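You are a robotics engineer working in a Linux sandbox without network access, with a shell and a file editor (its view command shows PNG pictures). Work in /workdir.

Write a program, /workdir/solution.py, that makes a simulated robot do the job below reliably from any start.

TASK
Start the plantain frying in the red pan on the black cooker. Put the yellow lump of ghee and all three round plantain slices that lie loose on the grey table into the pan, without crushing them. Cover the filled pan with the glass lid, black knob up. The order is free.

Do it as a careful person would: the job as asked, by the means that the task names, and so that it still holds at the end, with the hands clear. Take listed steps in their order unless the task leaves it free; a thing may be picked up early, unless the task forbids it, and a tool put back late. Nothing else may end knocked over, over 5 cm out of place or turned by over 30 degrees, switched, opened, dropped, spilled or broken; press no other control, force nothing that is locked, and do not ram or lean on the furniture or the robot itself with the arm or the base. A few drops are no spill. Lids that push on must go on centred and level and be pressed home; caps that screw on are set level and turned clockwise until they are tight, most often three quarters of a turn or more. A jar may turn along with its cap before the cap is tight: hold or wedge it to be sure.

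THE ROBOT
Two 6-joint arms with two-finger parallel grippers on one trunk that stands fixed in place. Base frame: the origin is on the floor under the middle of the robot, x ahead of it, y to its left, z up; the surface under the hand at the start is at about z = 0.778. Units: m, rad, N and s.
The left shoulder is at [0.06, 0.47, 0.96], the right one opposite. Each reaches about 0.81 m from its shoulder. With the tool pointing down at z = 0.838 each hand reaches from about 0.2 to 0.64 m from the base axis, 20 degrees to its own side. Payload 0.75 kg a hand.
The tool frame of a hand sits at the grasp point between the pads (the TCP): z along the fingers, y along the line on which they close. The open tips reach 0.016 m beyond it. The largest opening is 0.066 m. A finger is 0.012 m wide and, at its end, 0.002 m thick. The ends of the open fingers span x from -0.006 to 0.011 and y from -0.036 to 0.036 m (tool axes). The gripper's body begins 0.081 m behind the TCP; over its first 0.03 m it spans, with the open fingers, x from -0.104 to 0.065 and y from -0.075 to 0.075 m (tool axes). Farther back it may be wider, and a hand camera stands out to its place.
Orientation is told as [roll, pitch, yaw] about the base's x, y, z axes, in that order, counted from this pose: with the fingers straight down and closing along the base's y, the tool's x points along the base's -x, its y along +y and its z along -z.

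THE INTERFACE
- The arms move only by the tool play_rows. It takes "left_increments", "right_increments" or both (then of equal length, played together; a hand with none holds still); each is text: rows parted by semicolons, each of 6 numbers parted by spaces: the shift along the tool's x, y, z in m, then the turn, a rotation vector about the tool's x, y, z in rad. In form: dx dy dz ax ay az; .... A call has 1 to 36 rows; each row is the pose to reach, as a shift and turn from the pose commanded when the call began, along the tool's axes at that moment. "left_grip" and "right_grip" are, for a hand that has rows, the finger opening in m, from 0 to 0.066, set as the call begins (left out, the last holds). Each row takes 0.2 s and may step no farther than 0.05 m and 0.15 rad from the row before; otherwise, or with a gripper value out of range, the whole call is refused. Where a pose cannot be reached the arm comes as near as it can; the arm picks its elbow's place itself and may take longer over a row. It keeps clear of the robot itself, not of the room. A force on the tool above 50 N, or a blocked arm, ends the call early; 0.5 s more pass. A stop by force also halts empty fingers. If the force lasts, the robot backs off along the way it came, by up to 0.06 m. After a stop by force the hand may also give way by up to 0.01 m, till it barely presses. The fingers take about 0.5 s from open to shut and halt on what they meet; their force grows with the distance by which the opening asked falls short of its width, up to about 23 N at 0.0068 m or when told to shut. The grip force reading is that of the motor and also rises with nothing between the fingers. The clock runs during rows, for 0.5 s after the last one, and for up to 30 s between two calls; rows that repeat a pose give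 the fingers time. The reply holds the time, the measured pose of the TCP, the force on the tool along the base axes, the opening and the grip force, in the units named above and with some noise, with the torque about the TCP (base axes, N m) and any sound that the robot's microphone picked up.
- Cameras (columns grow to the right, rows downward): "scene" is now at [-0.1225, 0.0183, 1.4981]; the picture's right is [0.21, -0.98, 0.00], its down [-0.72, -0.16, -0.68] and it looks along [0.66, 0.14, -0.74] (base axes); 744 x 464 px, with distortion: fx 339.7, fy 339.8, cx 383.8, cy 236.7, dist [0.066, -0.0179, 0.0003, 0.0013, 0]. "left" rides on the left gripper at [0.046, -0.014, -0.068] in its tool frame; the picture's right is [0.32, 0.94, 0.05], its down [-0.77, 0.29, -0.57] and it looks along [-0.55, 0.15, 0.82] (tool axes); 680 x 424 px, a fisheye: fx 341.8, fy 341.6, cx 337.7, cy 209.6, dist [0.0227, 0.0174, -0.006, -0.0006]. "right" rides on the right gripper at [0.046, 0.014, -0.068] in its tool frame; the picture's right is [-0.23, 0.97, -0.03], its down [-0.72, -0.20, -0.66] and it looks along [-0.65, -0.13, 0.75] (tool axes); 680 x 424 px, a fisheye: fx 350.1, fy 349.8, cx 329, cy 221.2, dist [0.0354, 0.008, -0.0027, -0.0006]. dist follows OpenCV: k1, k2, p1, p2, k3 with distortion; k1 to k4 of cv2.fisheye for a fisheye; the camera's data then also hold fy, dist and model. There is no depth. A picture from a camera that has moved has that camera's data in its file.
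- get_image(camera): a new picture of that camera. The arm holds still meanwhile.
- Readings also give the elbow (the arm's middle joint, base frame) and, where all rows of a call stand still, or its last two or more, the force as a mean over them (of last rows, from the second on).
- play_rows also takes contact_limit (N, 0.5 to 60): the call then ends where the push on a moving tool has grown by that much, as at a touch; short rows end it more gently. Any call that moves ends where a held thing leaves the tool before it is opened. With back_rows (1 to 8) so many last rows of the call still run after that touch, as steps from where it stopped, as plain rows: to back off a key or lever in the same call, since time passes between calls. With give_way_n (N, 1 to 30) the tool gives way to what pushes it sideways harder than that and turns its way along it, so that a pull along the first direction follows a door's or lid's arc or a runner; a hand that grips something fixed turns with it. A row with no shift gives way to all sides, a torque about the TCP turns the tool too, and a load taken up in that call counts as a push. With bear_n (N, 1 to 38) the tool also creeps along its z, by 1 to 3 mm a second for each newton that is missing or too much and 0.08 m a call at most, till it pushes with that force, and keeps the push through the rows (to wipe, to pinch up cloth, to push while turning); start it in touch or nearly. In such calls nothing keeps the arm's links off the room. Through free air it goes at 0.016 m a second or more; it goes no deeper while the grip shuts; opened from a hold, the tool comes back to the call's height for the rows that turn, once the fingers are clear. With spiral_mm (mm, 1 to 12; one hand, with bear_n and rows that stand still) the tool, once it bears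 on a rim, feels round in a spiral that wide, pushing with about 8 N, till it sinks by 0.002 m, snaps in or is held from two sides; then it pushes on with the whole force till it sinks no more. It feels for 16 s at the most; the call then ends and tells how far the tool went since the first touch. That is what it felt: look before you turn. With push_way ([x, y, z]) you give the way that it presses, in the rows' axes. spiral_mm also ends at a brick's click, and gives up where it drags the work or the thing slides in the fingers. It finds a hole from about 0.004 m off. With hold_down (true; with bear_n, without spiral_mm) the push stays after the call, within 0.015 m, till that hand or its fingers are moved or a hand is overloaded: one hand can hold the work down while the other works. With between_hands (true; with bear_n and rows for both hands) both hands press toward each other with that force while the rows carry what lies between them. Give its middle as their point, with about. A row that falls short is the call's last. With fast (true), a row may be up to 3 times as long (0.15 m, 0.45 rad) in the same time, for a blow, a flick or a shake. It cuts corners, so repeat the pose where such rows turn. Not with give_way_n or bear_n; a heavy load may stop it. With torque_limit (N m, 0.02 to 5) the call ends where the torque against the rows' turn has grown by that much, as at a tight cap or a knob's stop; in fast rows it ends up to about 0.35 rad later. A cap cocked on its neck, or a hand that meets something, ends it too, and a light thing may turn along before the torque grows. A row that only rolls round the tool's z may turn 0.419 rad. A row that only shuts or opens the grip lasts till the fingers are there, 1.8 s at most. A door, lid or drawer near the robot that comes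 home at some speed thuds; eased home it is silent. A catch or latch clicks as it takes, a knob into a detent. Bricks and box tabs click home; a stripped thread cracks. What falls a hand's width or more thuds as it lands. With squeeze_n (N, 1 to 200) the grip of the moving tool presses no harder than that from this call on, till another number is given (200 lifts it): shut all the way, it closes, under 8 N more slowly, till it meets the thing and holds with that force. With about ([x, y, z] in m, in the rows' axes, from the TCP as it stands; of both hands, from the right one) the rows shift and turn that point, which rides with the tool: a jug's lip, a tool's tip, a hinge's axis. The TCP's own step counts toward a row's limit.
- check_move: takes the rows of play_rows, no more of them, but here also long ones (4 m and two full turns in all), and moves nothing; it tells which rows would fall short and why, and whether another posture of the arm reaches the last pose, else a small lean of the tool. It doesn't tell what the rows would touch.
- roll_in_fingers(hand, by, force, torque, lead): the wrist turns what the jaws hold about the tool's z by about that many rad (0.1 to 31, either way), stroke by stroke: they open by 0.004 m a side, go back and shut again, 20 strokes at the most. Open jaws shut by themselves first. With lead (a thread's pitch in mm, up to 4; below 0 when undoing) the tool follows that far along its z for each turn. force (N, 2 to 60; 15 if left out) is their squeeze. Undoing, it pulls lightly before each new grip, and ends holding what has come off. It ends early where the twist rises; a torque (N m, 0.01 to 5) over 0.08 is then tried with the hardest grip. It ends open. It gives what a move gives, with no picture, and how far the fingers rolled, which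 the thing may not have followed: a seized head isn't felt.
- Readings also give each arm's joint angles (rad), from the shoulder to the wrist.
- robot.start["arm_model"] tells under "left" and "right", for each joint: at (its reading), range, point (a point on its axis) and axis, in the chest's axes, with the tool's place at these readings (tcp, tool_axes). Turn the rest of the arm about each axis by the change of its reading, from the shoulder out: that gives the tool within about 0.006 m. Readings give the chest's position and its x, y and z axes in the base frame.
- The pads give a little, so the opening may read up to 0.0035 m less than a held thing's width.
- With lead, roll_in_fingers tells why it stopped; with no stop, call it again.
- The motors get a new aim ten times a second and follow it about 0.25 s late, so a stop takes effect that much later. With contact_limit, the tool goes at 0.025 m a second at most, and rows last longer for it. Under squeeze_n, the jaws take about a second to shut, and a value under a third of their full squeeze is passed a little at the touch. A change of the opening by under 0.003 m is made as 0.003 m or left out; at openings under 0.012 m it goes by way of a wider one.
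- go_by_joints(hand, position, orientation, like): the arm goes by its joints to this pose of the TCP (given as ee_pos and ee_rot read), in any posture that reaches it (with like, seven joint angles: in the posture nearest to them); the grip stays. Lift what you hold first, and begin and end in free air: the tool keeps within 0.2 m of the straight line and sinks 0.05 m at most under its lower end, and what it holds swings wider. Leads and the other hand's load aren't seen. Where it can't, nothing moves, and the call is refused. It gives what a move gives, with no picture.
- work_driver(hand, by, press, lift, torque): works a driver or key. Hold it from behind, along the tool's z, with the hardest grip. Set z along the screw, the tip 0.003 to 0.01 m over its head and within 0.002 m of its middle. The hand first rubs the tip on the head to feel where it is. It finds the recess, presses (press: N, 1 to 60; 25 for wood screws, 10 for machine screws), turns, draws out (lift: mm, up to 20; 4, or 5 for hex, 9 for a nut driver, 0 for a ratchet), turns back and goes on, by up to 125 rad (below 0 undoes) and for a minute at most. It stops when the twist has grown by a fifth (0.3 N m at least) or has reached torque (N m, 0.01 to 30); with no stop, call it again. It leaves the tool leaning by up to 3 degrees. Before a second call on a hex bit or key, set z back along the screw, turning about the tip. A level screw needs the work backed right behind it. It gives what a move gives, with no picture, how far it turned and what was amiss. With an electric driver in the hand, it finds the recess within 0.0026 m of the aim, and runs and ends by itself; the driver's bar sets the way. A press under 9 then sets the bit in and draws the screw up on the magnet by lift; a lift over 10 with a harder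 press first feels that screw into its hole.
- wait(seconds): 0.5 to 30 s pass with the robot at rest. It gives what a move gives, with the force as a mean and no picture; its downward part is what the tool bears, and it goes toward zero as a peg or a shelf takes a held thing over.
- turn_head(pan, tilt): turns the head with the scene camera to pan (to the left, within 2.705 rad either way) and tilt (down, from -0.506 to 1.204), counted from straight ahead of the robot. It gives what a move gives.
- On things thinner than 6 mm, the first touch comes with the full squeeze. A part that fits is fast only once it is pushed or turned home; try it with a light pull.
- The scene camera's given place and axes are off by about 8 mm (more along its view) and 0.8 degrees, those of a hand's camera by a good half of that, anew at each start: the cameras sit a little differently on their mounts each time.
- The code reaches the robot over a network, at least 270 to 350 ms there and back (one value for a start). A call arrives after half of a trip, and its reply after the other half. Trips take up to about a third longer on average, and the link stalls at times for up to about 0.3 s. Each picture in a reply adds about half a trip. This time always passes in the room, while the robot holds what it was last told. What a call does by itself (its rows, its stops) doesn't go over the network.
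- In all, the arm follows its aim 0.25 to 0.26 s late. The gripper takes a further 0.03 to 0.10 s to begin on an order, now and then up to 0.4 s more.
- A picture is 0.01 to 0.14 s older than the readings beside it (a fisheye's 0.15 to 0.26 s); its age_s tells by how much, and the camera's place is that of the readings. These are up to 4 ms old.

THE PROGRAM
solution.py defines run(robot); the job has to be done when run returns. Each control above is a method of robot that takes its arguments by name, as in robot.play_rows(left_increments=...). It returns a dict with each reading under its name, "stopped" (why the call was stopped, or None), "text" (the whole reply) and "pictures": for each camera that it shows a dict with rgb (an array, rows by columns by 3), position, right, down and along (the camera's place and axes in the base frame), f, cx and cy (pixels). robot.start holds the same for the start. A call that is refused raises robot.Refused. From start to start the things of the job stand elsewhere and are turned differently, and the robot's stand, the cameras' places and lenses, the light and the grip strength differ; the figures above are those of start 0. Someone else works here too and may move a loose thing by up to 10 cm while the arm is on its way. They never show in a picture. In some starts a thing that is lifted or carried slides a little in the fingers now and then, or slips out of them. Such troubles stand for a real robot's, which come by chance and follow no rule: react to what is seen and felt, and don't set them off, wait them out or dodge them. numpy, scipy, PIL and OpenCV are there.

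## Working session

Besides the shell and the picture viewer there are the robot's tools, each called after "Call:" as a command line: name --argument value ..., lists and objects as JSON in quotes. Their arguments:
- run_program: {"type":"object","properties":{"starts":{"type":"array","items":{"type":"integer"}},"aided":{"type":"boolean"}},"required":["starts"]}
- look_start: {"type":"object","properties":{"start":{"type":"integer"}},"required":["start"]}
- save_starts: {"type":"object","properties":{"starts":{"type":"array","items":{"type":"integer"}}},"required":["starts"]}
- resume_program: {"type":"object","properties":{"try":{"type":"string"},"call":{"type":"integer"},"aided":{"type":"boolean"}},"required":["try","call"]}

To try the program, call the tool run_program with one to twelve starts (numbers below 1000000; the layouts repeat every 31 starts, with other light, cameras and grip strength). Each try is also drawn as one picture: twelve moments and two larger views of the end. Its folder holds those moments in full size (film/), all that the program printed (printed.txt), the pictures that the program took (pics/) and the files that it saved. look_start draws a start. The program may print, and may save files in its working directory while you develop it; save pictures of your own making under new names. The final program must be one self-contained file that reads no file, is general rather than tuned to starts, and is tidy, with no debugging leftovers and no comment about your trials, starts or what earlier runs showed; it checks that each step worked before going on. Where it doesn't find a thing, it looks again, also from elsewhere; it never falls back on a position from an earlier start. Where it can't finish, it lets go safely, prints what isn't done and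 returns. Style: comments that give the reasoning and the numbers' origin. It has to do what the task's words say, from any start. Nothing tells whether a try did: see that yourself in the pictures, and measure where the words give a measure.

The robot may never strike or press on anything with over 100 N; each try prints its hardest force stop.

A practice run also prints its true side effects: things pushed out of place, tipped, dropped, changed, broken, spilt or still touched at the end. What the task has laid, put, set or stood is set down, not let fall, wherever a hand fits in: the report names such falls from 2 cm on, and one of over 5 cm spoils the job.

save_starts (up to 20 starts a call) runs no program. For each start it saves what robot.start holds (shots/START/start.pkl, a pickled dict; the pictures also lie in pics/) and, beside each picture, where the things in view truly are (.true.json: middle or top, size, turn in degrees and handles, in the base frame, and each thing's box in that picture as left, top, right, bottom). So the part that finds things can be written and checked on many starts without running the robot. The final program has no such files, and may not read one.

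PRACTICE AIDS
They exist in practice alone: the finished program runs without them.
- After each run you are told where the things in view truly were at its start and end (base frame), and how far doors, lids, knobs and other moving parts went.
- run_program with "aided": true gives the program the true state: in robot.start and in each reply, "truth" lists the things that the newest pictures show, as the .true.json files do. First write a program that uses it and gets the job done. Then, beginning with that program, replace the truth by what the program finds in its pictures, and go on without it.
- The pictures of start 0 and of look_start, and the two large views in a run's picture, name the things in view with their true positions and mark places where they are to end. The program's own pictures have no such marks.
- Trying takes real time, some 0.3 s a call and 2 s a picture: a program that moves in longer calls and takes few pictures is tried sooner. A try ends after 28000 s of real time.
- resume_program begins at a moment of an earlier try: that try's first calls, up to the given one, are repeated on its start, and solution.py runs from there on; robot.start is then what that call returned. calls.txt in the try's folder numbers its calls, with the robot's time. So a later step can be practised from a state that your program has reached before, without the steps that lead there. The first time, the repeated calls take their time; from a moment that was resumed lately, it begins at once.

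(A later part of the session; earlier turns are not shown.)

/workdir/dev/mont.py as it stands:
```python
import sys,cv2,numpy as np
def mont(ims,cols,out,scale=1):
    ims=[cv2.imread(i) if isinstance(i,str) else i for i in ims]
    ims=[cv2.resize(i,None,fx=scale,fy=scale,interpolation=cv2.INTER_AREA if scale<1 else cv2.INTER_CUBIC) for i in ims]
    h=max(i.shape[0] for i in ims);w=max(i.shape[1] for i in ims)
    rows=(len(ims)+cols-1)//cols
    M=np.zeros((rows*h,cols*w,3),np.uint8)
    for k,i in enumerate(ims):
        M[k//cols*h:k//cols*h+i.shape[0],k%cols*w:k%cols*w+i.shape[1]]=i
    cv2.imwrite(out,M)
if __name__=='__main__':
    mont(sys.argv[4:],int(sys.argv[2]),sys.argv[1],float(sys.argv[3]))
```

Call:
run_program --starts '[720233,869605,326148,891351,469594,211069,369250,260288,733043,524864,625714,990296]'

```text
start 720233: the program ran to its end; ended at 426 s after 261 calls; force stops 0; side effects: none; picture: runs/056_start720233/film.png
truly, at the start (base frame, m): ghee lump middle [0.603, -0.141, 0.785]; red kadai pan middle [0.359, 0.03, 0.882], turned 3.0 degrees; plantain slice middle [0.606, -0.221, 0.781]; plantain slice middle [0.586, -0.293, 0.783]; plantain slice middle [0.661, -0.178, 0.781]; glass pan lid middle [0.372, 0.455, 0.807], turned 138.0 degrees; lock key middle [0.279, -0.147, 0.835], slid to -0.0 (shut 0.0, open 0.001); timer key middle [0.304, -0.146, 0.835], slid to -0.0 (shut 0.0, open 0.001); down key middle [0.327, -0.146, 0.835], slid to -0.0 (shut 0.0, open 0.001); up key middle [0.441, -0.142, 0.835], slid to -0.0 (shut 0.0, open 0.001); induction cooker middle [0.375, 0.012, 0.806], turned 2.0 degrees; menu key middle [0.465, -0.141, 0.835], slid to -0.0 (shut 0.0, open 0.001); power key middle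 [0.491, -0.141, 0.835], slid to -0.0 (shut 0.0, open 0.001)
truly, at the end (base frame, m): red kadai pan middle [0.359, 0.03, 0.882], turned 3.0 degrees; glass pan lid middle [0.356, 0.031, 0.931], turned 83.0 degrees; induction cooker cord middle [0.403, 0.478, 0.797]
truly, parts that move: lock key slides from 0 (shut) to 1 (open) mm: -0 at the start, -0 to -0 on the way, -0 at the end; timer key slides from 0 (shut) to 1 (open) mm: -0 at the start, -0 to -0 on the way, -0 at the end; down key slides from 0 (shut) to 1 (open) mm: -0 at the start, -0 to -0 on the way, -0 at the end; up key slides from 0 (shut) to 1 (open) mm: -0 at the start, -0 to -0 on the way, -0 at the end; menu key slides from 0 (shut) to 1 (open) mm: -0 at the start, -0 to -0 on the way, -0 at the end; power key slides from 0 (shut) to 1 (open) mm: -0 at the start, -0 to -0 on the way, -0 at the end; socket switch turns from -8 (shut) to 8 (open) degrees: 8 at the start, 8 to 8 on the way, 8 at the end; kitchen scale tare button slides from 0 (shut) to 2 (open) mm: -0 at the start, -0 to -0 on the way, -0 at the end
Looking again: the right arm halted: stopped in row 4 (right hand): the held thing left the tool; the commanded pose is now the measured one.
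Looking again: the fingers missed a piece of food.

start 869605: the program ran to its end; ended at 322 s after 203 calls; force stops 0; side effects: none; picture: runs/056_start869605/film.png
truly, at the start (base frame, m): ghee lump middle [0.623, -0.225, 0.797]; red kadai pan middle [0.419, -0.109, 0.894], turned 80.0 degrees; plantain slice middle [0.62, -0.305, 0.793]; plantain slice middle [0.595, -0.375, 0.795]; plantain slice middle [0.678, -0.265, 0.793]; glass pan lid middle [0.431, 0.336, 0.818], turned 127.0 degrees; lock key middle [0.299, -0.209, 0.847], slid to -0.0 (shut 0.0, open 0.001); timer key middle [0.324, -0.21, 0.847], slid to -0.0 (shut 0.0, open 0.001); down key middle [0.347, -0.211, 0.847], slid to -0.0 (shut 0.0, open 0.001); induction cooker cord middle [0.319, 0.416, 0.816]; socket switch middle [0.416, 0.759, 0.978], turned to 8.0 degrees (shut -8.0, open 8.0); induction cooker plug middle [0.49, 0.754, 0.978], turned -2.0 degrees; induction cooker middle [0.406, -0.057, 0.818], turned -2.0 degrees
truly, at the end (base frame, m): red kadai pan middle [0.419, -0.109, 0.894], turned 80.0 degrees; glass pan lid middle [0.418, -0.109, 0.94], turned 147.0 degrees; induction cooker cord middle [0.319, 0.416, 0.816]; socket switch middle [0.416, 0.759, 0.978], turned to 8.0 degrees (shut -8.0, open 8.0); induction cooker plug middle [0.49, 0.754, 0.978], turned -2.0 degrees; timer key middle [0.324, -0.21, 0.847], slid to -0.0 (shut 0.0, open 0.001); down key middle [0.347, -0.211, 0.847], slid to -0.0 (shut 0.0, open 0.001); lock key middle [0.299, -0.209, 0.847], slid to -0.0 (shut 0.0, open 0.001)
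truly, parts that move: lock key slides from 0 (shut) to 1 (open) mm: -0 at the start, -0 to -0 on the way, -0 at the end; timer key slides from 0 (shut) to 1 (open) mm: -0 at the start, -0 to -0 on the way, -0 at the end; down key slides from 0 (shut) to 1 (open) mm: -0 at the start, -0 to -0 on the way, -0 at the end; socket switch turns from -8 (shut) to 8 (open) degrees: 8 at the start, 8 to 8 on the way, 8 at the end; up key slides from 0 (shut) to 1 (open) mm: -0 at the start, -0 to -0 on the way, -0 at the end; menu key slides from 0 (shut) to 1 (open) mm: -0 at the start, -0 to -0 on the way, -0 at the end; power key slides from 0 (shut) to 1 (open) mm: -0 at the start, -0 to -0 on the way, -0 at the end

start 326148: the program ran to its end; ended at 370 s after 236 calls; force stops 0; side effects: none; picture: runs/056_start326148/film.png
truly, at the start (base frame, m): ghee lump middle [0.677, -0.171, 0.794]; red kadai pan middle [0.468, 0.015, 0.891], turned 115.0 degrees; plantain slice middle [0.684, -0.251, 0.791]; plantain slice middle [0.668, -0.323, 0.792]; plantain slice middle [0.737, -0.205, 0.791]; glass pan lid middle [0.368, 0.433, 0.816], turned 68.0 degrees; lock key middle [0.354, -0.194, 0.845], slid to -0.0 (shut 0.0, open 0.001); timer key middle [0.379, -0.192, 0.845], slid to -0.0 (shut 0.0, open 0.001); down key middle [0.402, -0.19, 0.845], slid to -0.0 (shut 0.0, open 0.001); induction cooker middle [0.442, -0.031, 0.816], turned 5.0 degrees; induction cooker cord middle [0.4, 0.426, 0.81]
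truly, at the end (base frame, m): red kadai pan middle [0.468, 0.016, 0.891], turned 115.0 degrees; glass pan lid middle [0.468, 0.016, 0.938], turned -27.0 degrees; induction cooker cord middle [0.4, 0.427, 0.81]; socket switch middle [0.354, 0.78, 0.976], turned to 8.0 degrees (shut -8.0, open 8.0); induction cooker plug middle [0.427, 0.785, 0.976], turned 5.0 degrees; lock key middle [0.354, -0.194, 0.845], slid to -0.0 (shut 0.0, open 0.001); timer key middle [0.379, -0.192, 0.845], slid to -0.0 (shut 0.0, open 0.001)
truly, parts that move: lock key slides from 0 (shut) to 1 (open) mm: -0 at the start, -0 to -0 on the way, -0 at the end; timer key slides from 0 (shut) to 1 (open) mm: -0 at the start, -0 to -0 on the way, -0 at the end; down key slides from 0 (shut) to 1 (open) mm: -0 at the start, -0 to -0 on the way, -0 at the end; socket switch turns from -8 (shut) to 8 (open) degrees: 8 at the start, 8 to 8 on the way, 8 at the end; up key slides from 0 (shut) to 1 (open) mm: -0 at the start, -0 to -0 on the way, -0 at the end; menu key slides from 0 (shut) to 1 (open) mm: -0 at the start, -0 to -0 on the way, -0 at the end; power key slides from 0 (shut) to 1 (open) mm: -0 at the start, -0 to -0 on the way, -0 at the end

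start 891351: the program ran to its end; ended at 353 s after 228 calls; force stops 0; side effects: none; picture: runs/056_start891351/film.png
truly, at the start (base frame, m): ghee lump middle [0.672, -0.143, 0.785]; red kadai pan middle [0.427, 0.002, 0.882], turned -101.0 degrees; plantain slice middle [0.663, -0.222, 0.781]; plantain slice middle [0.633, -0.29, 0.783]; plantain slice middle [0.725, -0.187, 0.782]; glass pan lid middle [0.479, 0.532, 0.807], turned -161.0 degrees; lock key middle [0.351, -0.102, 0.836], slid to -0.0 (shut 0.0, open 0.001); timer key middle [0.376, -0.105, 0.836], slid to -0.0 (shut 0.0, open 0.001); induction cooker middle [0.469, 0.041, 0.806], turned -7.0 degrees
truly, at the end (base frame, m): red kadai pan middle [0.427, 0.002, 0.882], turned -101.0 degrees; glass pan lid middle [0.429, 0.003, 0.929], turned 98.0 degrees
truly, parts that move: lock key slides from 0 (shut) to 1 (open) mm: -0 at the start, -0 to -0 on the way, -0 at the end; timer key slides from 0 (shut) to 1 (open) mm: -0 at the start, -0 to -0 on the way, -0 at the end; down key slides from 0 (shut) to 1 (open) mm: -0 at the start, -0 to -0 on the way, -0 at the end; up key slides from 0 (shut) to 1 (open) mm: -0 at the start, -0 to -0 on the way, -0 at the end; menu key slides from 0 (shut) to 1 (open) mm: -0 at the start, -0 to -0 on the way, -0 at the end; power key slides from 0 (shut) to 1 (open) mm: -0 at the start, -0 to -0 on the way, -0 at the end; socket switch turns from -8 (shut) to 8 (open) degrees: 8 at the start, 8 to 8 on the way, 8 at the end
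Looking again: the fingers missed a piece of food.

start 469594: the program ran to its end; ended at 322 s after 202 calls; force stops 0; side effects: none; picture: runs/056_start469594/film.png
truly, at the start (base frame, m): ghee lump middle [0.684, -0.192, 0.786]; red kadai pan middle [0.468, -0.017, 0.883], turned 30.0 degrees; plantain slice middle [0.68, -0.272, 0.782]; plantain slice middle [0.654, -0.341, 0.784]; plantain slice middle [0.739, -0.234, 0.782]; glass pan lid middle [0.57, 0.426, 0.808], turned 30.0 degrees; lock key middle [0.361, -0.169, 0.836], slid to -0.0 (shut 0.0, open 0.001); timer key middle [0.386, -0.171, 0.836], slid to -0.0 (shut 0.0, open 0.001); down key middle [0.409, -0.172, 0.836], slid to -0.0 (shut 0.0, open 0.001); induction cooker middle [0.471, -0.02, 0.807], turned -3.0 degrees
truly, at the end (base frame, m): red kadai pan middle [0.468, -0.017, 0.883], turned 30.0 degrees; glass pan lid middle [0.469, -0.018, 0.929], turned -67.0 degrees
truly, parts that move: lock key slides from 0 (shut) to 1 (open) mm: -0 at the start, -0 to -0 on the way, -0 at the end; timer key slides from 0 (shut) to 1 (open) mm: -0 at the start, -0 to -0 on the way, -0 at the end; down key slides from 0 (shut) to 1 (open) mm: -0 at the start, -0 to -0 on the way, -0 at the end; up key slides from 0 (shut) to 1 (open) mm: -0 at the start, -0 to -0 on the way, -0 at the end; menu key slides from 0 (shut) to 1 (open) mm: -0 at the start, -0 to -0 on the way, -0 at the end; power key slides from 0 (shut) to 1 (open) mm: -0 at the start, -0 to -0 on the way, -0 at the end; socket switch turns from -8 (shut) to 8 (open) degrees: 8 at the start, 8 to 8 on the way, 8 at the end; kitchen scale tare button slides from 0 (shut) to 2 (open) mm: -0 at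 the start, -0 to -0 on the way, -0 at the end

start 211069: the program ran to its end; ended at 299 s after 198 calls; force stops 0; side effects: none; picture: runs/056_start211069/film.png
truly, at the start (base frame, m): ghee lump middle [0.688, -0.156, 0.791]; red kadai pan middle [0.507, 0.004, 0.888], turned 167.0 degrees; plantain slice middle [0.68, -0.235, 0.787]; plantain slice middle [0.65, -0.303, 0.789]; plantain slice middle [0.741, -0.2, 0.787]; glass pan lid middle [0.527, 0.448, 0.813], turned 163.0 degrees; lock key middle [0.366, -0.118, 0.841], slid to -0.0 (shut 0.0, open 0.001); timer key middle [0.391, -0.12, 0.841], slid to -0.0 (shut 0.0, open 0.001); down key middle [0.414, -0.123, 0.841], slid to -0.0 (shut 0.0, open 0.001); induction cooker middle [0.483, 0.026, 0.812], turned -6.0 degrees
truly, at the end (base frame, m): red kadai pan middle [0.508, 0.003, 0.888], turned 168.0 degrees; glass pan lid middle [0.51, 0.003, 0.934], turned 68.0 degrees
truly, parts that move: lock key slides from 0 (shut) to 1 (open) mm: -0 at the start, -0 to -0 on the way, -0 at the end; timer key slides from 0 (shut) to 1 (open) mm: -0 at the start, -0 to -0 on the way, -0 at the end; down key slides from 0 (shut) to 1 (open) mm: -0 at the start, -0 to -0 on the way, -0 at the end; up key slides from 0 (shut) to 1 (open) mm: -0 at the start, -0 to -0 on the way, -0 at the end; menu key slides from 0 (shut) to 1 (open) mm: -0 at the start, -0 to -0 on the way, -0 at the end; power key slides from 0 (shut) to 1 (open) mm: -0 at the start, -0 to -0 on the way, -0 at the end; socket switch turns from -8 (shut) to 8 (open) degrees: 8 at the start, 8 to 8 on the way, 8 at the end
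Looking again: the right arm halted: stopped in row 1 (right hand): the held thing left the tool; the commanded pose is now the measured one.
Looking again: the right arm halted: stopped in row 4 (right hand): the held thing left the tool; the commanded pose is now the measured one.

start 369250: the program ran to its end; ended at 318 s after 207 calls; force stops 0; side effects: none; picture: runs/056_start369250/film.png
truly, at the start (base frame, m): ghee lump middle [0.636, -0.147, 0.787]; red kadai pan middle [0.426, 0.046, 0.884], turned 83.0 degrees; plantain slice middle [0.638, -0.226, 0.783]; plantain slice middle [0.617, -0.298, 0.785]; plantain slice middle [0.694, -0.184, 0.783]; glass pan lid middle [0.422, 0.528, 0.809], turned -99.0 degrees; lock key middle [0.312, -0.149, 0.837], slid to -0.0 (shut 0.0, open 0.001); timer key middle [0.337, -0.149, 0.837], slid to -0.0 (shut 0.0, open 0.001); down key middle [0.36, -0.148, 0.837], slid to -0.0 (shut 0.0, open 0.001); induction cooker middle [0.41, 0.009, 0.808], turned 1.0 degrees; up key middle [0.474, -0.146, 0.837], slid to -0.0 (shut 0.0, open 0.001); menu key middle [0.498, -0.145, 0.837], slid to -0.0 (shut 0.0, open 0.001)
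truly, at the end (base frame, m): red kadai pan middle [0.426, 0.046, 0.884], turned 83.0 degrees; glass pan lid middle [0.426, 0.045, 0.93], turned 167.0 degrees; induction cooker cord middle [0.425, 0.477, 0.804]
truly, parts that move: lock key slides from 0 (shut) to 1 (open) mm: -0 at the start, -0 to -0 on the way, -0 at the end; timer key slides from 0 (shut) to 1 (open) mm: -0 at the start, -0 to -0 on the way, -0 at the end; down key slides from 0 (shut) to 1 (open) mm: -0 at the start, -0 to -0 on the way, -0 at the end; up key slides from 0 (shut) to 1 (open) mm: -0 at the start, -0 to -0 on the way, -0 at the end; menu key slides from 0 (shut) to 1 (open) mm: -0 at the start, -0 to -0 on the way, -0 at the end; power key slides from 0 (shut) to 1 (open) mm: -0 at the start, -0 to -0 on the way, -0 at the end; socket switch turns from -8 (shut) to 8 (open) degrees: 8 at the start, 8 to 8 on the way, 8 at the end; kitchen scale tare button slides from 0 (shut) to 2 (open) mm: -0 at the start, -0 to -0 on the way, -0 at the end
Looking again: the right arm halted: stopped in row 1 (right hand): the held thing left the tool; the commanded pose is now the measured one.
Looking again: the right arm halted: stopped in row 1 (right hand): the held thing left the tool; the commanded pose is now the measured one.

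start 260288: the program ran to its end; ended at 331 s after 202 calls; force stops 0; side effects: none; picture: runs/056_start260288/film.png
truly, at the start (base frame, m): ghee lump middle [0.649, -0.175, 0.785]; red kadai pan middle [0.407, -0.015, 0.882], turned 97.0 degrees; plantain slice middle [0.653, -0.255, 0.782]; plantain slice middle [0.634, -0.327, 0.783]; plantain slice middle [0.708, -0.21, 0.782]; glass pan lid middle [0.473, 0.448, 0.807], turned -6.0 degrees; lock key middle [0.325, -0.186, 0.836], slid to -0.0 (shut 0.0, open 0.001); timer key middle [0.35, -0.185, 0.836], slid to -0.0 (shut 0.0, open 0.001); down key middle [0.373, -0.184, 0.836], slid to -0.0 (shut 0.0, open 0.001); induction cooker middle [0.419, -0.026, 0.806], turned 3.0 degrees
truly, at the end (base frame, m): red kadai pan middle [0.407, -0.015, 0.882], turned 97.0 degrees; glass pan lid middle [0.408, -0.016, 0.929], turned -104.0 degrees; socket switch middle [0.359, 0.787, 0.966], turned to 8.0 degrees (shut -8.0, open 8.0); induction cooker plug middle [0.433, 0.789, 0.966], turned 3.0 degrees; induction cooker cord middle [0.468, 0.428, 0.805]
truly, parts that move: lock key slides from 0 (shut) to 1 (open) mm: -0 at the start, -0 to -0 on the way, -0 at the end; timer key slides from 0 (shut) to 1 (open) mm: -0 at the start, -0 to -0 on the way, -0 at the end; down key slides from 0 (shut) to 1 (open) mm: -0 at the start, -0 to -0 on the way, -0 at the end; socket switch turns from -8 (shut) to 8 (open) degrees: 8 at the start, 8 to 8 on the way, 8 at the end; up key slides from 0 (shut) to 1 (open) mm: -0 at the start, -0 to -0 on the way, -0 at the end; menu key slides from 0 (shut) to 1 (open) mm: -0 at the start, -0 to -0 on the way, -0 at the end; power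 key slides from 0 (shut) to 1 (open) mm: -0 at the start, -0 to -0 on the way, -0 at the end; kitchen scale tare button slides from 0 (shut) to 2 (open) mm: -0 at the start, -0 to -0 on the way, -0 at the end

start 733043: the program ran to its end; ended at 375 s after 240 calls; force stops 0; side effects: none; picture: runs/056_start733043/film.png
truly, at the start (base frame, m): ghee lump middle [0.637, -0.135, 0.779]; red kadai pan middle [0.408, 0.064, 0.876], turned -89.0 degrees; plantain slice middle [0.643, -0.215, 0.775]; plantain slice middle [0.625, -0.287, 0.777]; plantain slice middle [0.696, -0.17, 0.776]; glass pan lid middle [0.37, 0.456, 0.801], turned -16.0 degrees; lock key middle [0.314, -0.152, 0.829], slid to -0.0 (shut 0.0, open 0.001); timer key middle [0.338, -0.151, 0.829], slid to -0.0 (shut 0.0, open 0.001); down key middle [0.361, -0.149, 0.829], slid to -0.0 (shut 0.0, open 0.001); induction cooker middle [0.404, 0.009, 0.8], turned 4.0 degrees; up key middle [0.475, -0.142, 0.829], slid to -0.0 (shut 0.0, open 0.001); menu key middle [0.499, -0.141, 0.829], slid to -0.0 (shut 0.0, open 0.001); induction cooker cord middle [0.41, 0.473, 0.792]
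truly, at the end (base frame, m): red kadai pan middle [0.408, 0.064, 0.876], turned -89.0 degrees; glass pan lid middle [0.409, 0.064, 0.922], turned -63.0 degrees; induction cooker cord middle [0.408, 0.476, 0.792]
truly, parts that move: lock key slides from 0 (shut) to 1 (open) mm: -0 at the start, -0 to -0 on the way, -0 at the end; timer key slides from 0 (shut) to 1 (open) mm: -0 at the start, -0 to -0 on the way, -0 at the end; down key slides from 0 (shut) to 1 (open) mm: -0 at the start, -0 to -0 on the way, -0 at the end; up key slides from 0 (shut) to 1 (open) mm: -0 at the start, -0 to -0 on the way, -0 at the end; menu key slides from 0 (shut) to 1 (open) mm: -0 at the start, -0 to -0 on the way, -0 at the end; power key slides from 0 (shut) to 1 (open) mm: -0 at the start, -0 to -0 on the way, -0 at the end; socket switch turns from -8 (shut) to 8 (open) degrees: 8 at the start, 8 to 8 on the way, 8 at the end
Looking again: the fingers missed a piece of food.

start 524864: the program ran to its end; ended at 908 s after 525 calls; force stops 0; side effects: none; picture: runs/056_start524864/film.png
truly, at the start (base frame, m): ghee lump middle [0.671, -0.109, 0.784]; red kadai pan middle [0.456, 0.024, 0.881], turned -179.0 degrees; plantain slice middle [0.662, -0.189, 0.78]; plantain slice middle [0.632, -0.257, 0.782]; plantain slice middle [0.723, -0.154, 0.781]; glass pan lid middle [0.51, 0.547, 0.806], turned 55.0 degrees; lock key middle [0.35, -0.069, 0.835], slid to -0.0 (shut 0.0, open 0.001); timer key middle [0.374, -0.072, 0.835], slid to -0.0 (shut 0.0, open 0.001); down key middle [0.397, -0.075, 0.835], slid to -0.0 (shut 0.0, open 0.001); induction cooker middle [0.467, 0.074, 0.805], turned -6.0 degrees
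truly, at the end (base frame, m): red kadai pan middle [0.456, 0.023, 0.881], turned -179.0 degrees; plantain slice middle [0.662, -0.189, 0.78]; plantain slice middle [0.632, -0.257, 0.782]; glass pan lid middle [0.457, 0.023, 0.928], turned -44.0 degrees
truly, parts that move: lock key slides from 0 (shut) to 1 (open) mm: -0 at the start, -0 to -0 on the way, -0 at the end; timer key slides from 0 (shut) to 1 (open) mm: -0 at the start, -0 to -0 on the way, -0 at the end; down key slides from 0 (shut) to 1 (open) mm: -0 at the start, -0 to -0 on the way, -0 at the end; up key slides from 0 (shut) to 1 (open) mm: -0 at the start, -0 to -0 on the way, -0 at the end; menu key slides from 0 (shut) to 1 (open) mm: -0 at the start, -0 to -0 on the way, -0 at the end; power key slides from 0 (shut) to 1 (open) mm: -0 at the start, -0 to -0 on the way, -0 at the end; socket switch turns from -8 (shut) to 8 (open) degrees: 8 at the start, 8 to 8 on the way, 8 at the end
Looking again: no more food is seen.
Looking again: the fingers missed a piece of food.
Looking again: something stops the hand above the table.
Looking again: no more food is seen.
Looking again: no more food is seen.
Not done: 2 of the 4 pieces were not seen in the pan.

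start 625714: the program ran to its end; ended at 308 s after 200 calls; force stops 0; side effects: none; picture: runs/056_start625714/film.png
truly, at the start (base frame, m): ghee lump middle [0.603, -0.141, 0.785]; red kadai pan middle [0.359, 0.03, 0.882], turned 3.0 degrees; plantain slice middle [0.606, -0.221, 0.781]; plantain slice middle [0.586, -0.293, 0.783]; plantain slice middle [0.661, -0.178, 0.781]; glass pan lid middle [0.372, 0.455, 0.807], turned 138.0 degrees; lock key middle [0.279, -0.147, 0.835], slid to -0.0 (shut 0.0, open 0.001); timer key middle [0.304, -0.146, 0.835], slid to -0.0 (shut 0.0, open 0.001); down key middle [0.327, -0.146, 0.835], slid to -0.0 (shut 0.0, open 0.001); up key middle [0.441, -0.142, 0.835], slid to -0.0 (shut 0.0, open 0.001); induction cooker middle [0.375, 0.012, 0.806], turned 2.0 degrees; menu key middle [0.465, -0.141, 0.835], slid to -0.0 (shut 0.0, open 0.001)
truly, at the end (base frame, m): red kadai pan middle [0.357, 0.032, 0.882], turned 2.0 degrees; glass pan lid middle [0.357, 0.034, 0.928], turned 81.0 degrees; induction cooker cord middle [0.403, 0.478, 0.797]
truly, parts that move: lock key slides from 0 (shut) to 1 (open) mm: -0 at the start, -0 to -0 on the way, -0 at the end; timer key slides from 0 (shut) to 1 (open) mm: -0 at the start, -0 to -0 on the way, -0 at the end; down key slides from 0 (shut) to 1 (open) mm: -0 at the start, -0 to -0 on the way, -0 at the end; up key slides from 0 (shut) to 1 (open) mm: -0 at the start, -0 to -0 on the way, -0 at the end; menu key slides from 0 (shut) to 1 (open) mm: -0 at the start, -0 to -0 on the way, -0 at the end; power key slides from 0 (shut) to 1 (open) mm: -0 at the start, -0 to -0 on the way, -0 at the end; socket switch turns from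 -8 (shut) to 8 (open) degrees: 8 at the start, 8 to 8 on the way, 8 at the end; kitchen scale tare button slides from 0 (shut) to 2 (open) mm: -0 at the start, -0 to -0 on the way, -0 at the end

start 990296: the program ran to its end; ended at 310 s after 200 calls; force stops 0; side effects: none; picture: runs/056_start990296/film.png
truly, at the start (base frame, m): ghee lump middle [0.637, -0.2, 0.797]; red kadai pan middle [0.383, -0.04, 0.894], turned 4.0 degrees; plantain slice middle [0.638, -0.279, 0.794]; plantain slice middle [0.616, -0.351, 0.795]; plantain slice middle [0.694, -0.237, 0.794]; glass pan lid middle [0.497, 0.324, 0.819], turned 77.0 degrees; lock key middle [0.313, -0.199, 0.848], slid to -0.0 (shut 0.0, open 0.001); timer key middle [0.338, -0.198, 0.848], slid to -0.0 (shut 0.0, open 0.001); down key middle [0.361, -0.198, 0.848], slid to -0.0 (shut 0.0, open 0.001); induction cooker middle [0.412, -0.042, 0.819], turned 1.0 degrees; up key middle [0.475, -0.197, 0.848], slid to -0.0 (shut 0.0, open 0.001)
truly, at the end (base frame, m): red kadai pan middle [0.383, -0.04, 0.894], turned 4.0 degrees; glass pan lid middle [0.382, -0.04, 0.941], turned 85.0 degrees; induction cooker cord middle [0.337, 0.42, 0.816]; socket switch middle [0.384, 0.773, 0.979], turned to 8.0 degrees (shut -8.0, open 8.0); induction cooker plug middle [0.458, 0.772, 0.979], turned 1.0 degrees; lock key middle [0.313, -0.199, 0.848], slid to -0.0 (shut 0.0, open 0.001); timer key middle [0.338, -0.198, 0.848], slid to -0.0 (shut 0.0, open 0.001); down key middle [0.361, -0.198, 0.848], slid to -0.0 (shut 0.0, open 0.001)
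truly, parts that move: lock key slides from 0 (shut) to 1 (open) mm: -0 at the start, -0 to -0 on the way, -0 at the end; timer key slides from 0 (shut) to 1 (open) mm: -0 at the start, -0 to -0 on the way, -0 at the end; down key slides from 0 (shut) to 1 (open) mm: -0 at the start, -0 to -0 on the way, -0 at the end; up key slides from 0 (shut) to 1 (open) mm: -0 at the start, -0 to -0 on the way, -0 at the end; socket switch turns from -8 (shut) to 8 (open) degrees: 8 at the start, 8 to 8 on the way, 8 at the end; menu key slides from 0 (shut) to 1 (open) mm: -0 at the start, -0 to -0 on the way, -0 at the end; power key slides from 0 (shut) to 1 (open) mm: -0 at the start, -0 to -0 on the way, -0 at the end; kitchen scale tare button slides from 0 (shut) to 2 (open) mm: -0 at the start, -0 to -0 on the way, -0 at the end
Looking again: the right arm halted: stopped in row 2 (right hand): the held thing left the tool; the commanded pose is now the measured one.
```

```bash
cd /workdir && python dev/ends.py 056 && cat dev/ends.py | head -40; ls runs/056_start524864/pics | wc -l; ls runs/056_start524864/pics | grep png | head -60
```

```text
import sys,glob,json,numpy as np,cv2
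sys.path.insert(0,'/workdir/dev')
from mont import mont
ims=[]
for d in sorted(glob.glob('/workdir/runs/%s_start*'%sys.argv[1])):
    im=cv2.imread(sorted(glob.glob(d+'/pics/*right.png'))[-1])[0:260,190:490].copy();cv2.putText(im,d.split('start')[-1],(3,20),0,.7,(255,0,0),2);ims.append(im)
mont(ims,6,'/workdir/dev/m1.png',.85)
276
000_left.png
000_right.png
000_scene.png
003_left.png
007_right.png
009_scene.png
013_right.png
017_scene.png
021_right.png
024_right.png
029_right.png
034_right.png
039_right.png
043_right.png
048_right.png
052_right.png
058_right.png
062_right.png
066_right.png
070_right.png
075_right.png
080_right.png
086_right.png
090_right.png
094_right.png
113_right.png
117_scene.png
120_right.png
125_right.png
129_right.png
134_right.png
140_right.png
143_right.png
147_right.png
151_right.png
156_right.png
160_right.png
166_right.png
169_right.png
172_right.png
176_scene.png
179_right.png
182_right.png
187_right.png
191_right.png
197_right.png
200_right.png
203_right.png
208_right.png
212_right.png
216_right.png
222_right.png
225_right.png
228_right.png
233_right.png
237_right.png
242_right.png
246_right.png
252_right.png
259_right.png
```

View /workdir/dev/m1.png

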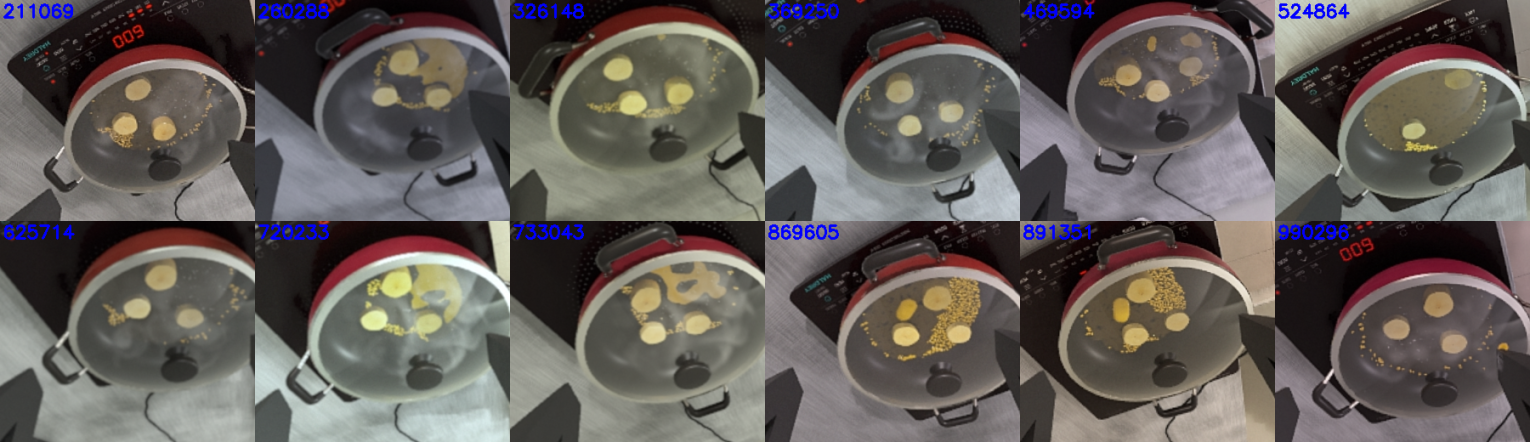

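```bash
cd /workdir && python dev/up.py 3 0.75 0 056_524864:9-52 2>&1 | tail -3; cat dev/up.py
```

```text
# usage: up.py cols scale crop run:firstcall-lastcall[:camera] ...   (pictures of an unaided run)
import glob,cv2,sys
sys.path.insert(0,'/workdir/dev')
from mont import mont
cols,scale,crop=int(sys.argv[1]),float(sys.argv[2]),int(sys.argv[3]);ims=[]
for a in sys.argv[4:]:
    d,l,*c=a.split(':');lo,hi=map(int,l.split('-'))
    for f in sorted(glob.glob('/workdir/runs/'+d.replace('_','_start')+'/pics/*%s.png'%(c[0] if c else 'right'))):
        n=int(f.split('/')[-1][:3])
        if lo<=n<=hi:
            im=cv2.imread(f)
            if crop: im=im[0:260,170:510].copy()
            cv2.putText(im,'%s:%d'%(d[4:],n),(3,20),0,.7,(255,0,0),2);ims.append(im)
mont(ims,cols,'/workdir/dev/m1.png',scale)
```

View /workdir/dev/m1.png

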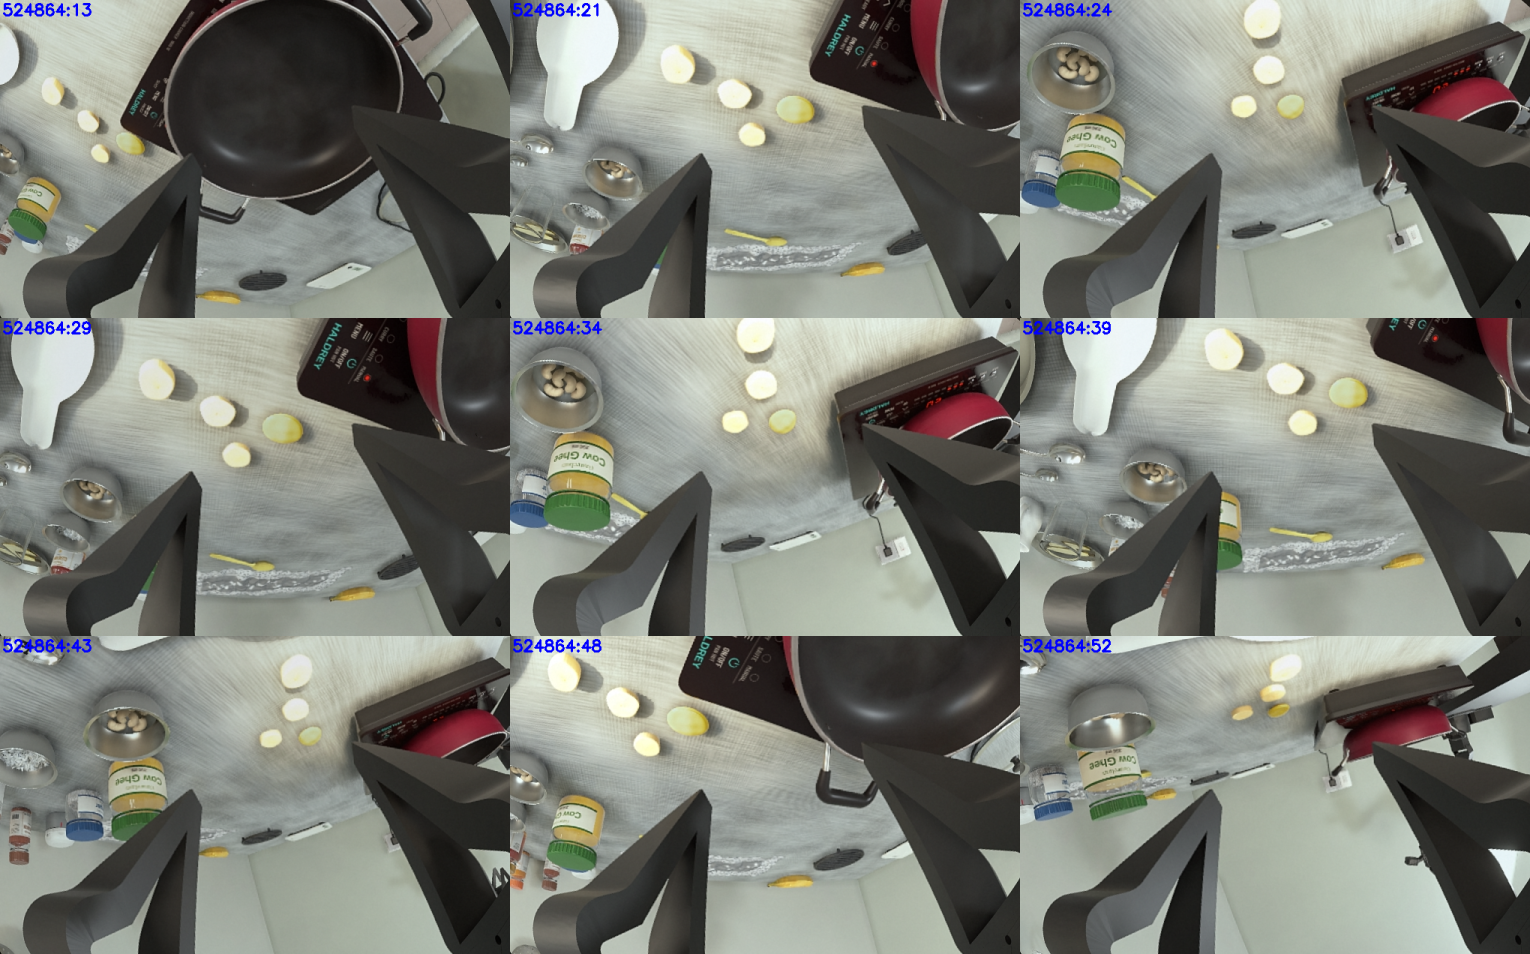

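```bash
cd /workdir && cat src/20_view.py
```

```text
# ---------------------------------------------------------------- pictures

class View:
    """A picture, freed of its colour cast, with its camera's lens and place."""

    def __init__(self, camera, picture, reading):
        self.camera = camera
        self.lens = np.array([[picture["f"], 0, picture["cx"]],
                              [0, picture.get("fy", picture["f"]), picture["cy"]], [0, 0, 1.0]])
        self.distortion = np.array(picture.get("dist", np.zeros(5)), float)
        self.fisheye = picture.get("model") == "fisheye"
        axes = np.column_stack([picture["right"], picture["down"], picture["along"]])
        self.told = np.array(picture["position"], float), Rotation.from_matrix(axes).as_matrix()
        self.origin, self.axes = self.told      # Map.place corrects these
        if camera != "scene":
            self.tool = read_pose(reading, camera)
            self.opening = reading[camera + "_gripper_width"]

        # The table is grey and makes up most of the light pixels in its direction: scale it to 1.
        rgb = picture["rgb"].astype(np.float32)
        rows, columns = np.mgrid[:rgb.shape[0]:6, :rgb.shape[1]:6].reshape(2, -1)
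        places = self.on_level(self.rays(np.column_stack([columns, rows])), TABLE_Z)
        sample = rgb[rows, columns]
        light = sample.min(axis=1) >= 0.5 * np.percentile(sample.min(axis=1), 95)
        table = light & on_table(places)
        self.rgb = rgb / np.median(sample[table if table.sum() > 150 else light], axis=0)
        self.grey = self.rgb.mean(axis=2)
        self.free = np.ones(self.grey.shape, np.float32)    # 0 where a finger hides the room

    def pixels(self, local):
        """Pixels of points given in the camera's own axes."""
        x, y, z = np.moveaxis(local, -1, 0)
        k = self.distortion
        if self.fisheye:
            r = np.hypot(x, y) + 1e-12
            t = np.minimum(np.arctan2(r, z), 1.5)
            scale = t * np.polyval([k[3], k[2], k[1], k[0], 1], t * t) / r
            u, v = x * scale, y * scale
        else:
            x, y = x / z, y / z
            s = x * x + y * y
            scale = np.polyval([k[4], k[1], k[0], 1], np.minimum(s, 2.5))
            u = x * scale + 2 * k[2] * x * y + k[3] * (s + 2 * x * x)
            v = y * scale + 2 * k[3] * x * y + k[2] * (s + 2 * y * y)
        return np.stack([u, v], -1) * self.lens.diagonal()[:2] + self.lens[:2, 2]

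    def rays(self, pixels):
        """Unit rays through pixels, in the camera's own axes."""
        undistort = cv2.fisheye.undistortPoints if self.fisheye else cv2.undistortPoints
        ideal = undistort(np.array(pixels, float).reshape(-1, 1, 2), self.lens, self.distortion)
        return unit(np.column_stack([ideal[:, 0], np.ones(len(ideal))]))

    def rays_to(self, points):
        return unit((np.asarray(points) - self.origin) @ self.axes)

    def on_level(self, rays, z):
        """Where rays meet the level plane at height z."""
        ways = rays @ self.axes.T
        return self.origin + ways * (z - self.origin[2]) / np.minimum(ways[..., 2:], -0.02)

    def sample(self, image, points):
        """An image's values at a two-dimensional array of places; 0 outside the picture."""
        return cv2.remap(image, self.pixels(self.rays_to(points)).astype(np.float32), None,
                         cv2.INTER_LINEAR)

    def sees(self, points):
        return self.sample(self.free, points) > 0.99

    def finger_pixels(self, side):
        position, axes = self.true_tool
        return self.pixels(self.rays_to(position + finger_outline(side, self.opening) @ axes.T))

    def mask_fingers(self):
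        self.free[:] = 1
        for side in (1, -1):
            corners = np.rint(self.finger_pixels(side)).astype(np.int32)
            for i in range(0, len(corners) - 4, 4):
                cv2.fillConvexPoly(self.free, cv2.convexHull(corners[i:i + 8]), 0)
        self.free = cv2.erode(self.free, np.ones((9, 9), np.uint8))


def level_grid(centre, half, step, yaw=0.0):
    """Square grid of places round a centre; sampling a view there gives a plan view."""
    ticks = np.arange(-round(half / step), round(half / step) + 1) * step
    return (centre + ticks[:, None, None] * heading(yaw)
            + ticks[None, :, None] * heading(yaw + np.pi / 2))


def patches(mask, least):
    """The connected parts of a mask that have at least so many pixels."""
    count, labels, stats, _ = cv2.connectedComponentsWithStats(mask.astype(np.uint8))
    return [labels == i for i in range(1, count) if stats[i, cv2.CC_STAT_AREA] >= least]


def outline_of(patch):
    contours, _ = cv2.findContours(patch.astype(np.uint8), cv2.RETR_EXTERNAL,
                                   cv2.CHAIN_APPROX_NONE)
    return max(contours, key=len)[:, 0]


class Blob:
    """A yellow patch of a picture, measured as a flat thing on the surface behind it."""

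    def __init__(self, view, patch, yellow, surface):
        hull = cv2.convexHull(outline_of(patch))
        filled = cv2.fillConvexPoly(np.zeros(patch.shape, np.uint8), hull, 1)
        rays = view.rays(outline_of(filled))
        self.support, level = surface(view, rays.mean(axis=0))
        self.outline = view.on_level(rays, level + FOOD_MIDDLE)
        middle = self.outline.mean(axis=0)
        m = cv2.moments((1000 * (self.outline - middle)[:, :2]).astype(np.float32))
        area = max(m["m00"], 1.0)
        self.centre = middle + np.array([m["m10"], m["m01"], 0.0]) / area / 1000
        spread = np.linalg.eigvalsh([[m["mu20"], m["mu11"]], [m["mu11"], m["mu02"]]]) / area
        self.short, self.long = 4 * np.sqrt(np.maximum(spread, 0.01)) / 1000    # as an ellipse
        self.ray = view.rays_to(self.centre)
        self.steepness = unit(view.origin - self.centre)[2]
        self.yellow = np.percentile(yellow[patch], 75)
        self.solid = patch.sum() / filled.sum()

        # Loose food has only grey or black round it, unlike a part of a jar or a nut in a bowl.
        around = (self.centre + 1.45 * (self.outline - self.centre))[None]
        self.alone = np.percentile(view.sample(yellow, around), 70) < 0.03 + 0.1 * self.yellow
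        # On the table, black right beside it is the cooker or the pan, which may hide a part.
        self.cut = self.support == "table" and (
            (view.sample(view.grey, around) < 0.3) & view.sees(around)).mean() > 0.12
        grown = cv2.dilate(filled, np.ones((5, 5), np.uint8)) > 0
        self.whole = view.free[grown].all() and grown[1:-1, 1:-1].sum() == grown.sum()

    def is_lump(self):
        """Whether it is plump and convex, and near the 4 to 5 cm of a slice or the ghee."""
        return (self.short > 0.024 and self.long < min(1.9 * self.short, 0.072) and self.solid > 0.8
                and self.alone)


def yellowness(view):
    """Lack of blue as a share of the brightness: under 0.06 for the table, 0.1 to 0.5 for a
    slice and more for the ghee. Red, green and dark things count as 0."""
    red, green, blue = cv2.split(cv2.GaussianBlur(view.rgb, (0, 0), 1.0))
    bright = (red + green) / 2
    share = (bright - blue) / np.maximum(bright, 0.7)
    return share * ((green > 0.55 * red) & (green < 1.25 * red) & (bright > 0.4))


def find_food(view, surface):
    """Yellow blobs no larger than a lump of food; surface names what a ray meets, and its level."""
    yellow = yellowness(view)
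    blobs = []
    for patch in patches(yellow > 0.065, 15):
        # A blurred edge truly lies about where the colour has fallen to half.
        cores = patches(patch & (yellow > 0.45 * np.percentile(yellow[patch], 75)), 15)
        blobs += [Blob(view, core, yellow, surface) for core in cores]
    return [blob for blob in blobs
            if blob.long < 0.1 and blob.short > 0.01 and blob.yellow > 0.085
            and on_table(blob.centre)]


def find_knobs(view, guess, span):
    """Middles and widths of round black blobs of the knob's size with light all round them."""
    step = span / 300
    grid = level_grid(guess, span, step)
    dark = (view.sample(cv2.GaussianBlur(view.grey, (0, 0), 0.8), grid) < 0.58) & view.sees(grid)
    # A disc of half the knob's width fits neither into the cord nor into the pan's handles.
    disc = cv2.getStructuringElement(cv2.MORPH_ELLIPSE, (int(KNOB_WIDTH / 2 / step) | 1,) * 2)
    knobs = []
    for patch in patches(cv2.morphologyEx(dark.astype(np.uint8), cv2.MORPH_OPEN, disc), disc.size):
        places = grid[patch]
        sight = unit(places.mean(axis=0) - view.origin)
        away = unit(flat(sight))
        across = np.cross(UP, away)
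        width, length = np.ptp(places @ across), np.ptp(places @ away)
        # The neck shows on the near side, so go by the far edge. The cap's edge is rounded
        # by 5 mm, which a slanting view draws out.
        far = (places @ away).max() - 0.005 * (1 / -sight[2] - 1)
        centre = ((far - width / 2) * away + ((places @ across).min() + width / 2) * across
                  + guess[2] * UP)
        around = circle(centre, np.array([1.4 * width]))
        seen, light = view.sees(around), view.sample(view.grey, around) > 0.6
        if (0.7 < width / KNOB_WIDTH < 1.35 and 0.75 < length / width < 3
                and view.sees(circle(centre, np.array([0.6 * width]))).all()
                and seen.mean() > 0.4 and light[seen].mean() > 0.7):
            knobs.append((centre, width))
    return knobs


def brightening(view, lines):
    """On each line of places, where dark turns to light, and whether it does so clearly."""
    values = np.minimum(view.sample(view.grey, lines), 0.9)
    slope = ndimage.gaussian_filter1d(values, 1.5, axis=1, order=1, mode="nearest")
    rows, best = np.arange(len(lines)), slope.argmax(axis=1)
    last = lines.shape[1] - 1
    before = values[rows, np.maximum(best - 8, 0)]
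    after = ndimage.maximum_filter1d(values, 9, axis=1)[rows, np.minimum(best + 4, last)]
    clear = ((after - before > 0.13) & (before < 0.55) & (best > 1) & (best < last - 1)
             & view.sees(lines).all(axis=1))
    return lines[rows, best], clear


def search_ring(view, guess, radii, span):
    """Centre and radius of the bright ring round a dark disc that fits the picture best."""
    step = 0.002
    grid = level_grid(guess, span + max(radii) + 0.01, step)
    plan = np.minimum(view.sample(view.grey, grid), 0.6)
    seen = cv2.erode(view.sees(grid).astype(np.uint8), np.ones((7, 7), np.uint8))
    slopes = [ndimage.gaussian_filter(plan, 1.0, order=order) * seen for order in ((1, 0), (0, 1))]
    strength = np.maximum(np.hypot(*slopes), 0.03)          # every clear edge counts alike
    near = np.linalg.norm(grid - guess, axis=2) <= span
    best = (-1.0, guess, radii[0])
    for radius in radii:
        offsets = level_grid(np.zeros(3), radius + 0.008, step)
        distance = np.linalg.norm(offsets, axis=2) + 1e-9
        band = np.exp(-0.5 * ((distance - radius + step) / step) ** 2)
        score = sum(cv2.filter2D(slopes[i] / strength, -1, band * offsets[..., i] / distance)
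                    for i in (0, 1)) / band.sum() * near
        if score.max() > best[0]:
            best = (score.max(), grid.reshape(-1, 3)[score.argmax()], radius)
    return best[1:]


def trace_ring(view, centre, radius, slack):
    """Places on the inner edge of a bright ring that lies within slack of a circle."""
    # Second harmonics allow for the oval that a slightly tilted camera makes of a circle.
    basis = np.column_stack([np.ones_like(ANGLES), np.cos(ANGLES), np.sin(ANGLES),
                             np.cos(2 * ANGLES), np.sin(2 * ANGLES)])
    shape = np.zeros(5)
    for window in (slack, 0.005):
        radii = radius + (basis @ shape)[:, None] + np.arange(-window, window, 0.0005)
        places, clear = brightening(view, circle(centre, radii))
        excess = np.linalg.norm(places - centre, axis=1) - radius
        for scale in np.geomspace(window, 0.001, 8):
            weighted = basis.T * clear / (1 + ((excess - basis @ shape) / scale) ** 2) ** 2
            shape = np.linalg.solve(weighted @ basis + np.diag([0.01, 0.01, 0.01, 0.3, 0.3]),
                                    weighted @ excess)
    return places[clear & (abs(excess - basis @ shape) < 0.0015)]


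def fit_circle(places):
    terms = np.column_stack([2 * places[:, :2], np.ones(len(places))])
    x, y, rest = np.linalg.lstsq(terms, (places[:, :2] ** 2).sum(axis=1), rcond=None)[0]
    return np.array([x, y, places[0, 2]]), np.sqrt(rest + x * x + y * y)


def find_band(view, guess, span):
    """Centre of the pan's rim or of the lid's steel band, as a narrow light ring at that level."""
    step = 0.001
    grid = level_grid(guess, span + LID_RADIUS + 0.02, step)
    # In blue, the pan's red wall is dark too. The top-hat keeps what is under 23 mm wide.
    disc = cv2.getStructuringElement(cv2.MORPH_ELLIPSE, (23, 23))
    narrow = cv2.morphologyEx(view.sample(view.rgb[..., 2].copy(), grid), cv2.MORPH_TOPHAT, disc)
    scores = []
    for radius in LID_RADIUS * np.linspace(0.98, 1.02, 5):
        distance = np.linalg.norm(level_grid(np.zeros(3), radius + 0.01, step), axis=2)
        band = np.exp(-0.5 * ((distance - radius) / 0.003) ** 2)
        scores.append(cv2.filter2D(np.minimum(narrow, 0.6), -1, band / band.sum())
                      * (np.linalg.norm(grid - guess, axis=2) <= span))
    score = max(scores, key=np.max)
    peak = np.maximum(score - 0.95 * score.max(), 1e-12)
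    return np.tensordot(peak, grid, 2) / peak.sum()


def trace_wall(view, rim):
    """How far from the rim's centre the pan's red wall ends, by angle; NaN where none shows."""
    radii = np.arange(0.1, 0.19, 0.0005)
    red, green, blue = cv2.split(view.sample(view.rgb, circle(rim, radii)))
    redness = np.maximum(red - 1.3 * np.maximum(green, blue), 0)
    slope = ndimage.gaussian_filter1d(redness, 3, axis=1, order=1, mode="nearest")
    ends = radii[slope.argmin(axis=1)]
    clear = (slope.min(axis=1) < -0.008) & view.sees(circle(rim, ends[:, None] + 0.005))[:, 0]
    return np.where(clear, ends, np.nan)


def trace_edge(view, start, along, outward, length, slack, skew):
    """Places on a straight edge, dark within and light outward, within slack and skew of a line."""
    steps = np.arange(0.0, length, 0.004)
    lines = (start + steps[:, None, None] * along
             + np.arange(-slack, slack, 0.0005)[None, :, None] * outward)
    # Several short windows, so that another edge or a finger nearby doesn't hide this one.
    found = [brightening(view, lines[:, i:i + 40]) for i in range(0, lines.shape[1] - 39, 20)]
    places = np.concatenate([places[clear] for places, clear in found])
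    if len(places):     # print on the cooker is bright too, but only the table stays bright
        beyond = places[:, None] + np.linspace(0.004, 0.014, 6)[:, None] * outward
        places = places[view.sample(view.grey, beyond).min(axis=1) > 0.45]
    _, first = np.unique(np.round(places / 0.001), axis=0, return_index=True)
    places = places[first]
    best = places[:0]
    for slant in np.arange(-skew, skew, 0.008) if len(places) else ():
        offset = (places - start) @ (outward + slant * along)
        agree = abs(offset[:, None] - offset) < 0.0013
        if agree.sum(axis=1).max() > len(best):
            best = places[agree[agree.sum(axis=1).argmax()]]
    return best


def find_fingertip(view, grey, side):
    """Pixel of an open finger's outer tip; None unless it stands out against a light ground."""
    rows, columns = np.indices(grey.shape)

    def disc(centre, radius):
        return np.hypot(columns - centre[0], rows - centre[1]) < radius

    outline = view.finger_pixels(side)
    guess, root = outline[0], outline[8:12].mean(axis=0)
    near = disc(guess, 65)                      # the mount's error is up to 45 pixels
    dark = grey < np.percentile(grey[near], [5, 70]).mean()
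    parts = patches(near & dark, 200)
    if not parts:
        return None
    edge = outline_of(max(parts, key=np.sum))
    # The tip is the corner that juts out between the finger's back and its blunt end.
    way = unit(unit(guess - root) + unit(guess - outline[3]))
    tip = edge[(edge @ way).argmax()]
    wedge = all(0.12 < dark[disc(tip, radius)].mean() < 0.42 for radius in (12, 25))
    clear = not dark[disc(tip + 14 * way, 10)].any()
    return tip if wedge and clear and np.linalg.norm(tip - guess) < 45 else None


def find_clinging(view):
    """The side of the open finger from which ghee hangs, or 0. So near the lens it is 75 pixels
    wide, while food in the pan below is under 50."""
    depth = ndimage.distance_transform_edt(yellowness(view) > 0.25)
    for side in (1, -1):
        column, row = view.finger_pixels(side)[0]
        if (np.linalg.norm(np.argwhere(depth > 30) - [row, column], axis=1) < 80).any():
            return side
    return 0
```

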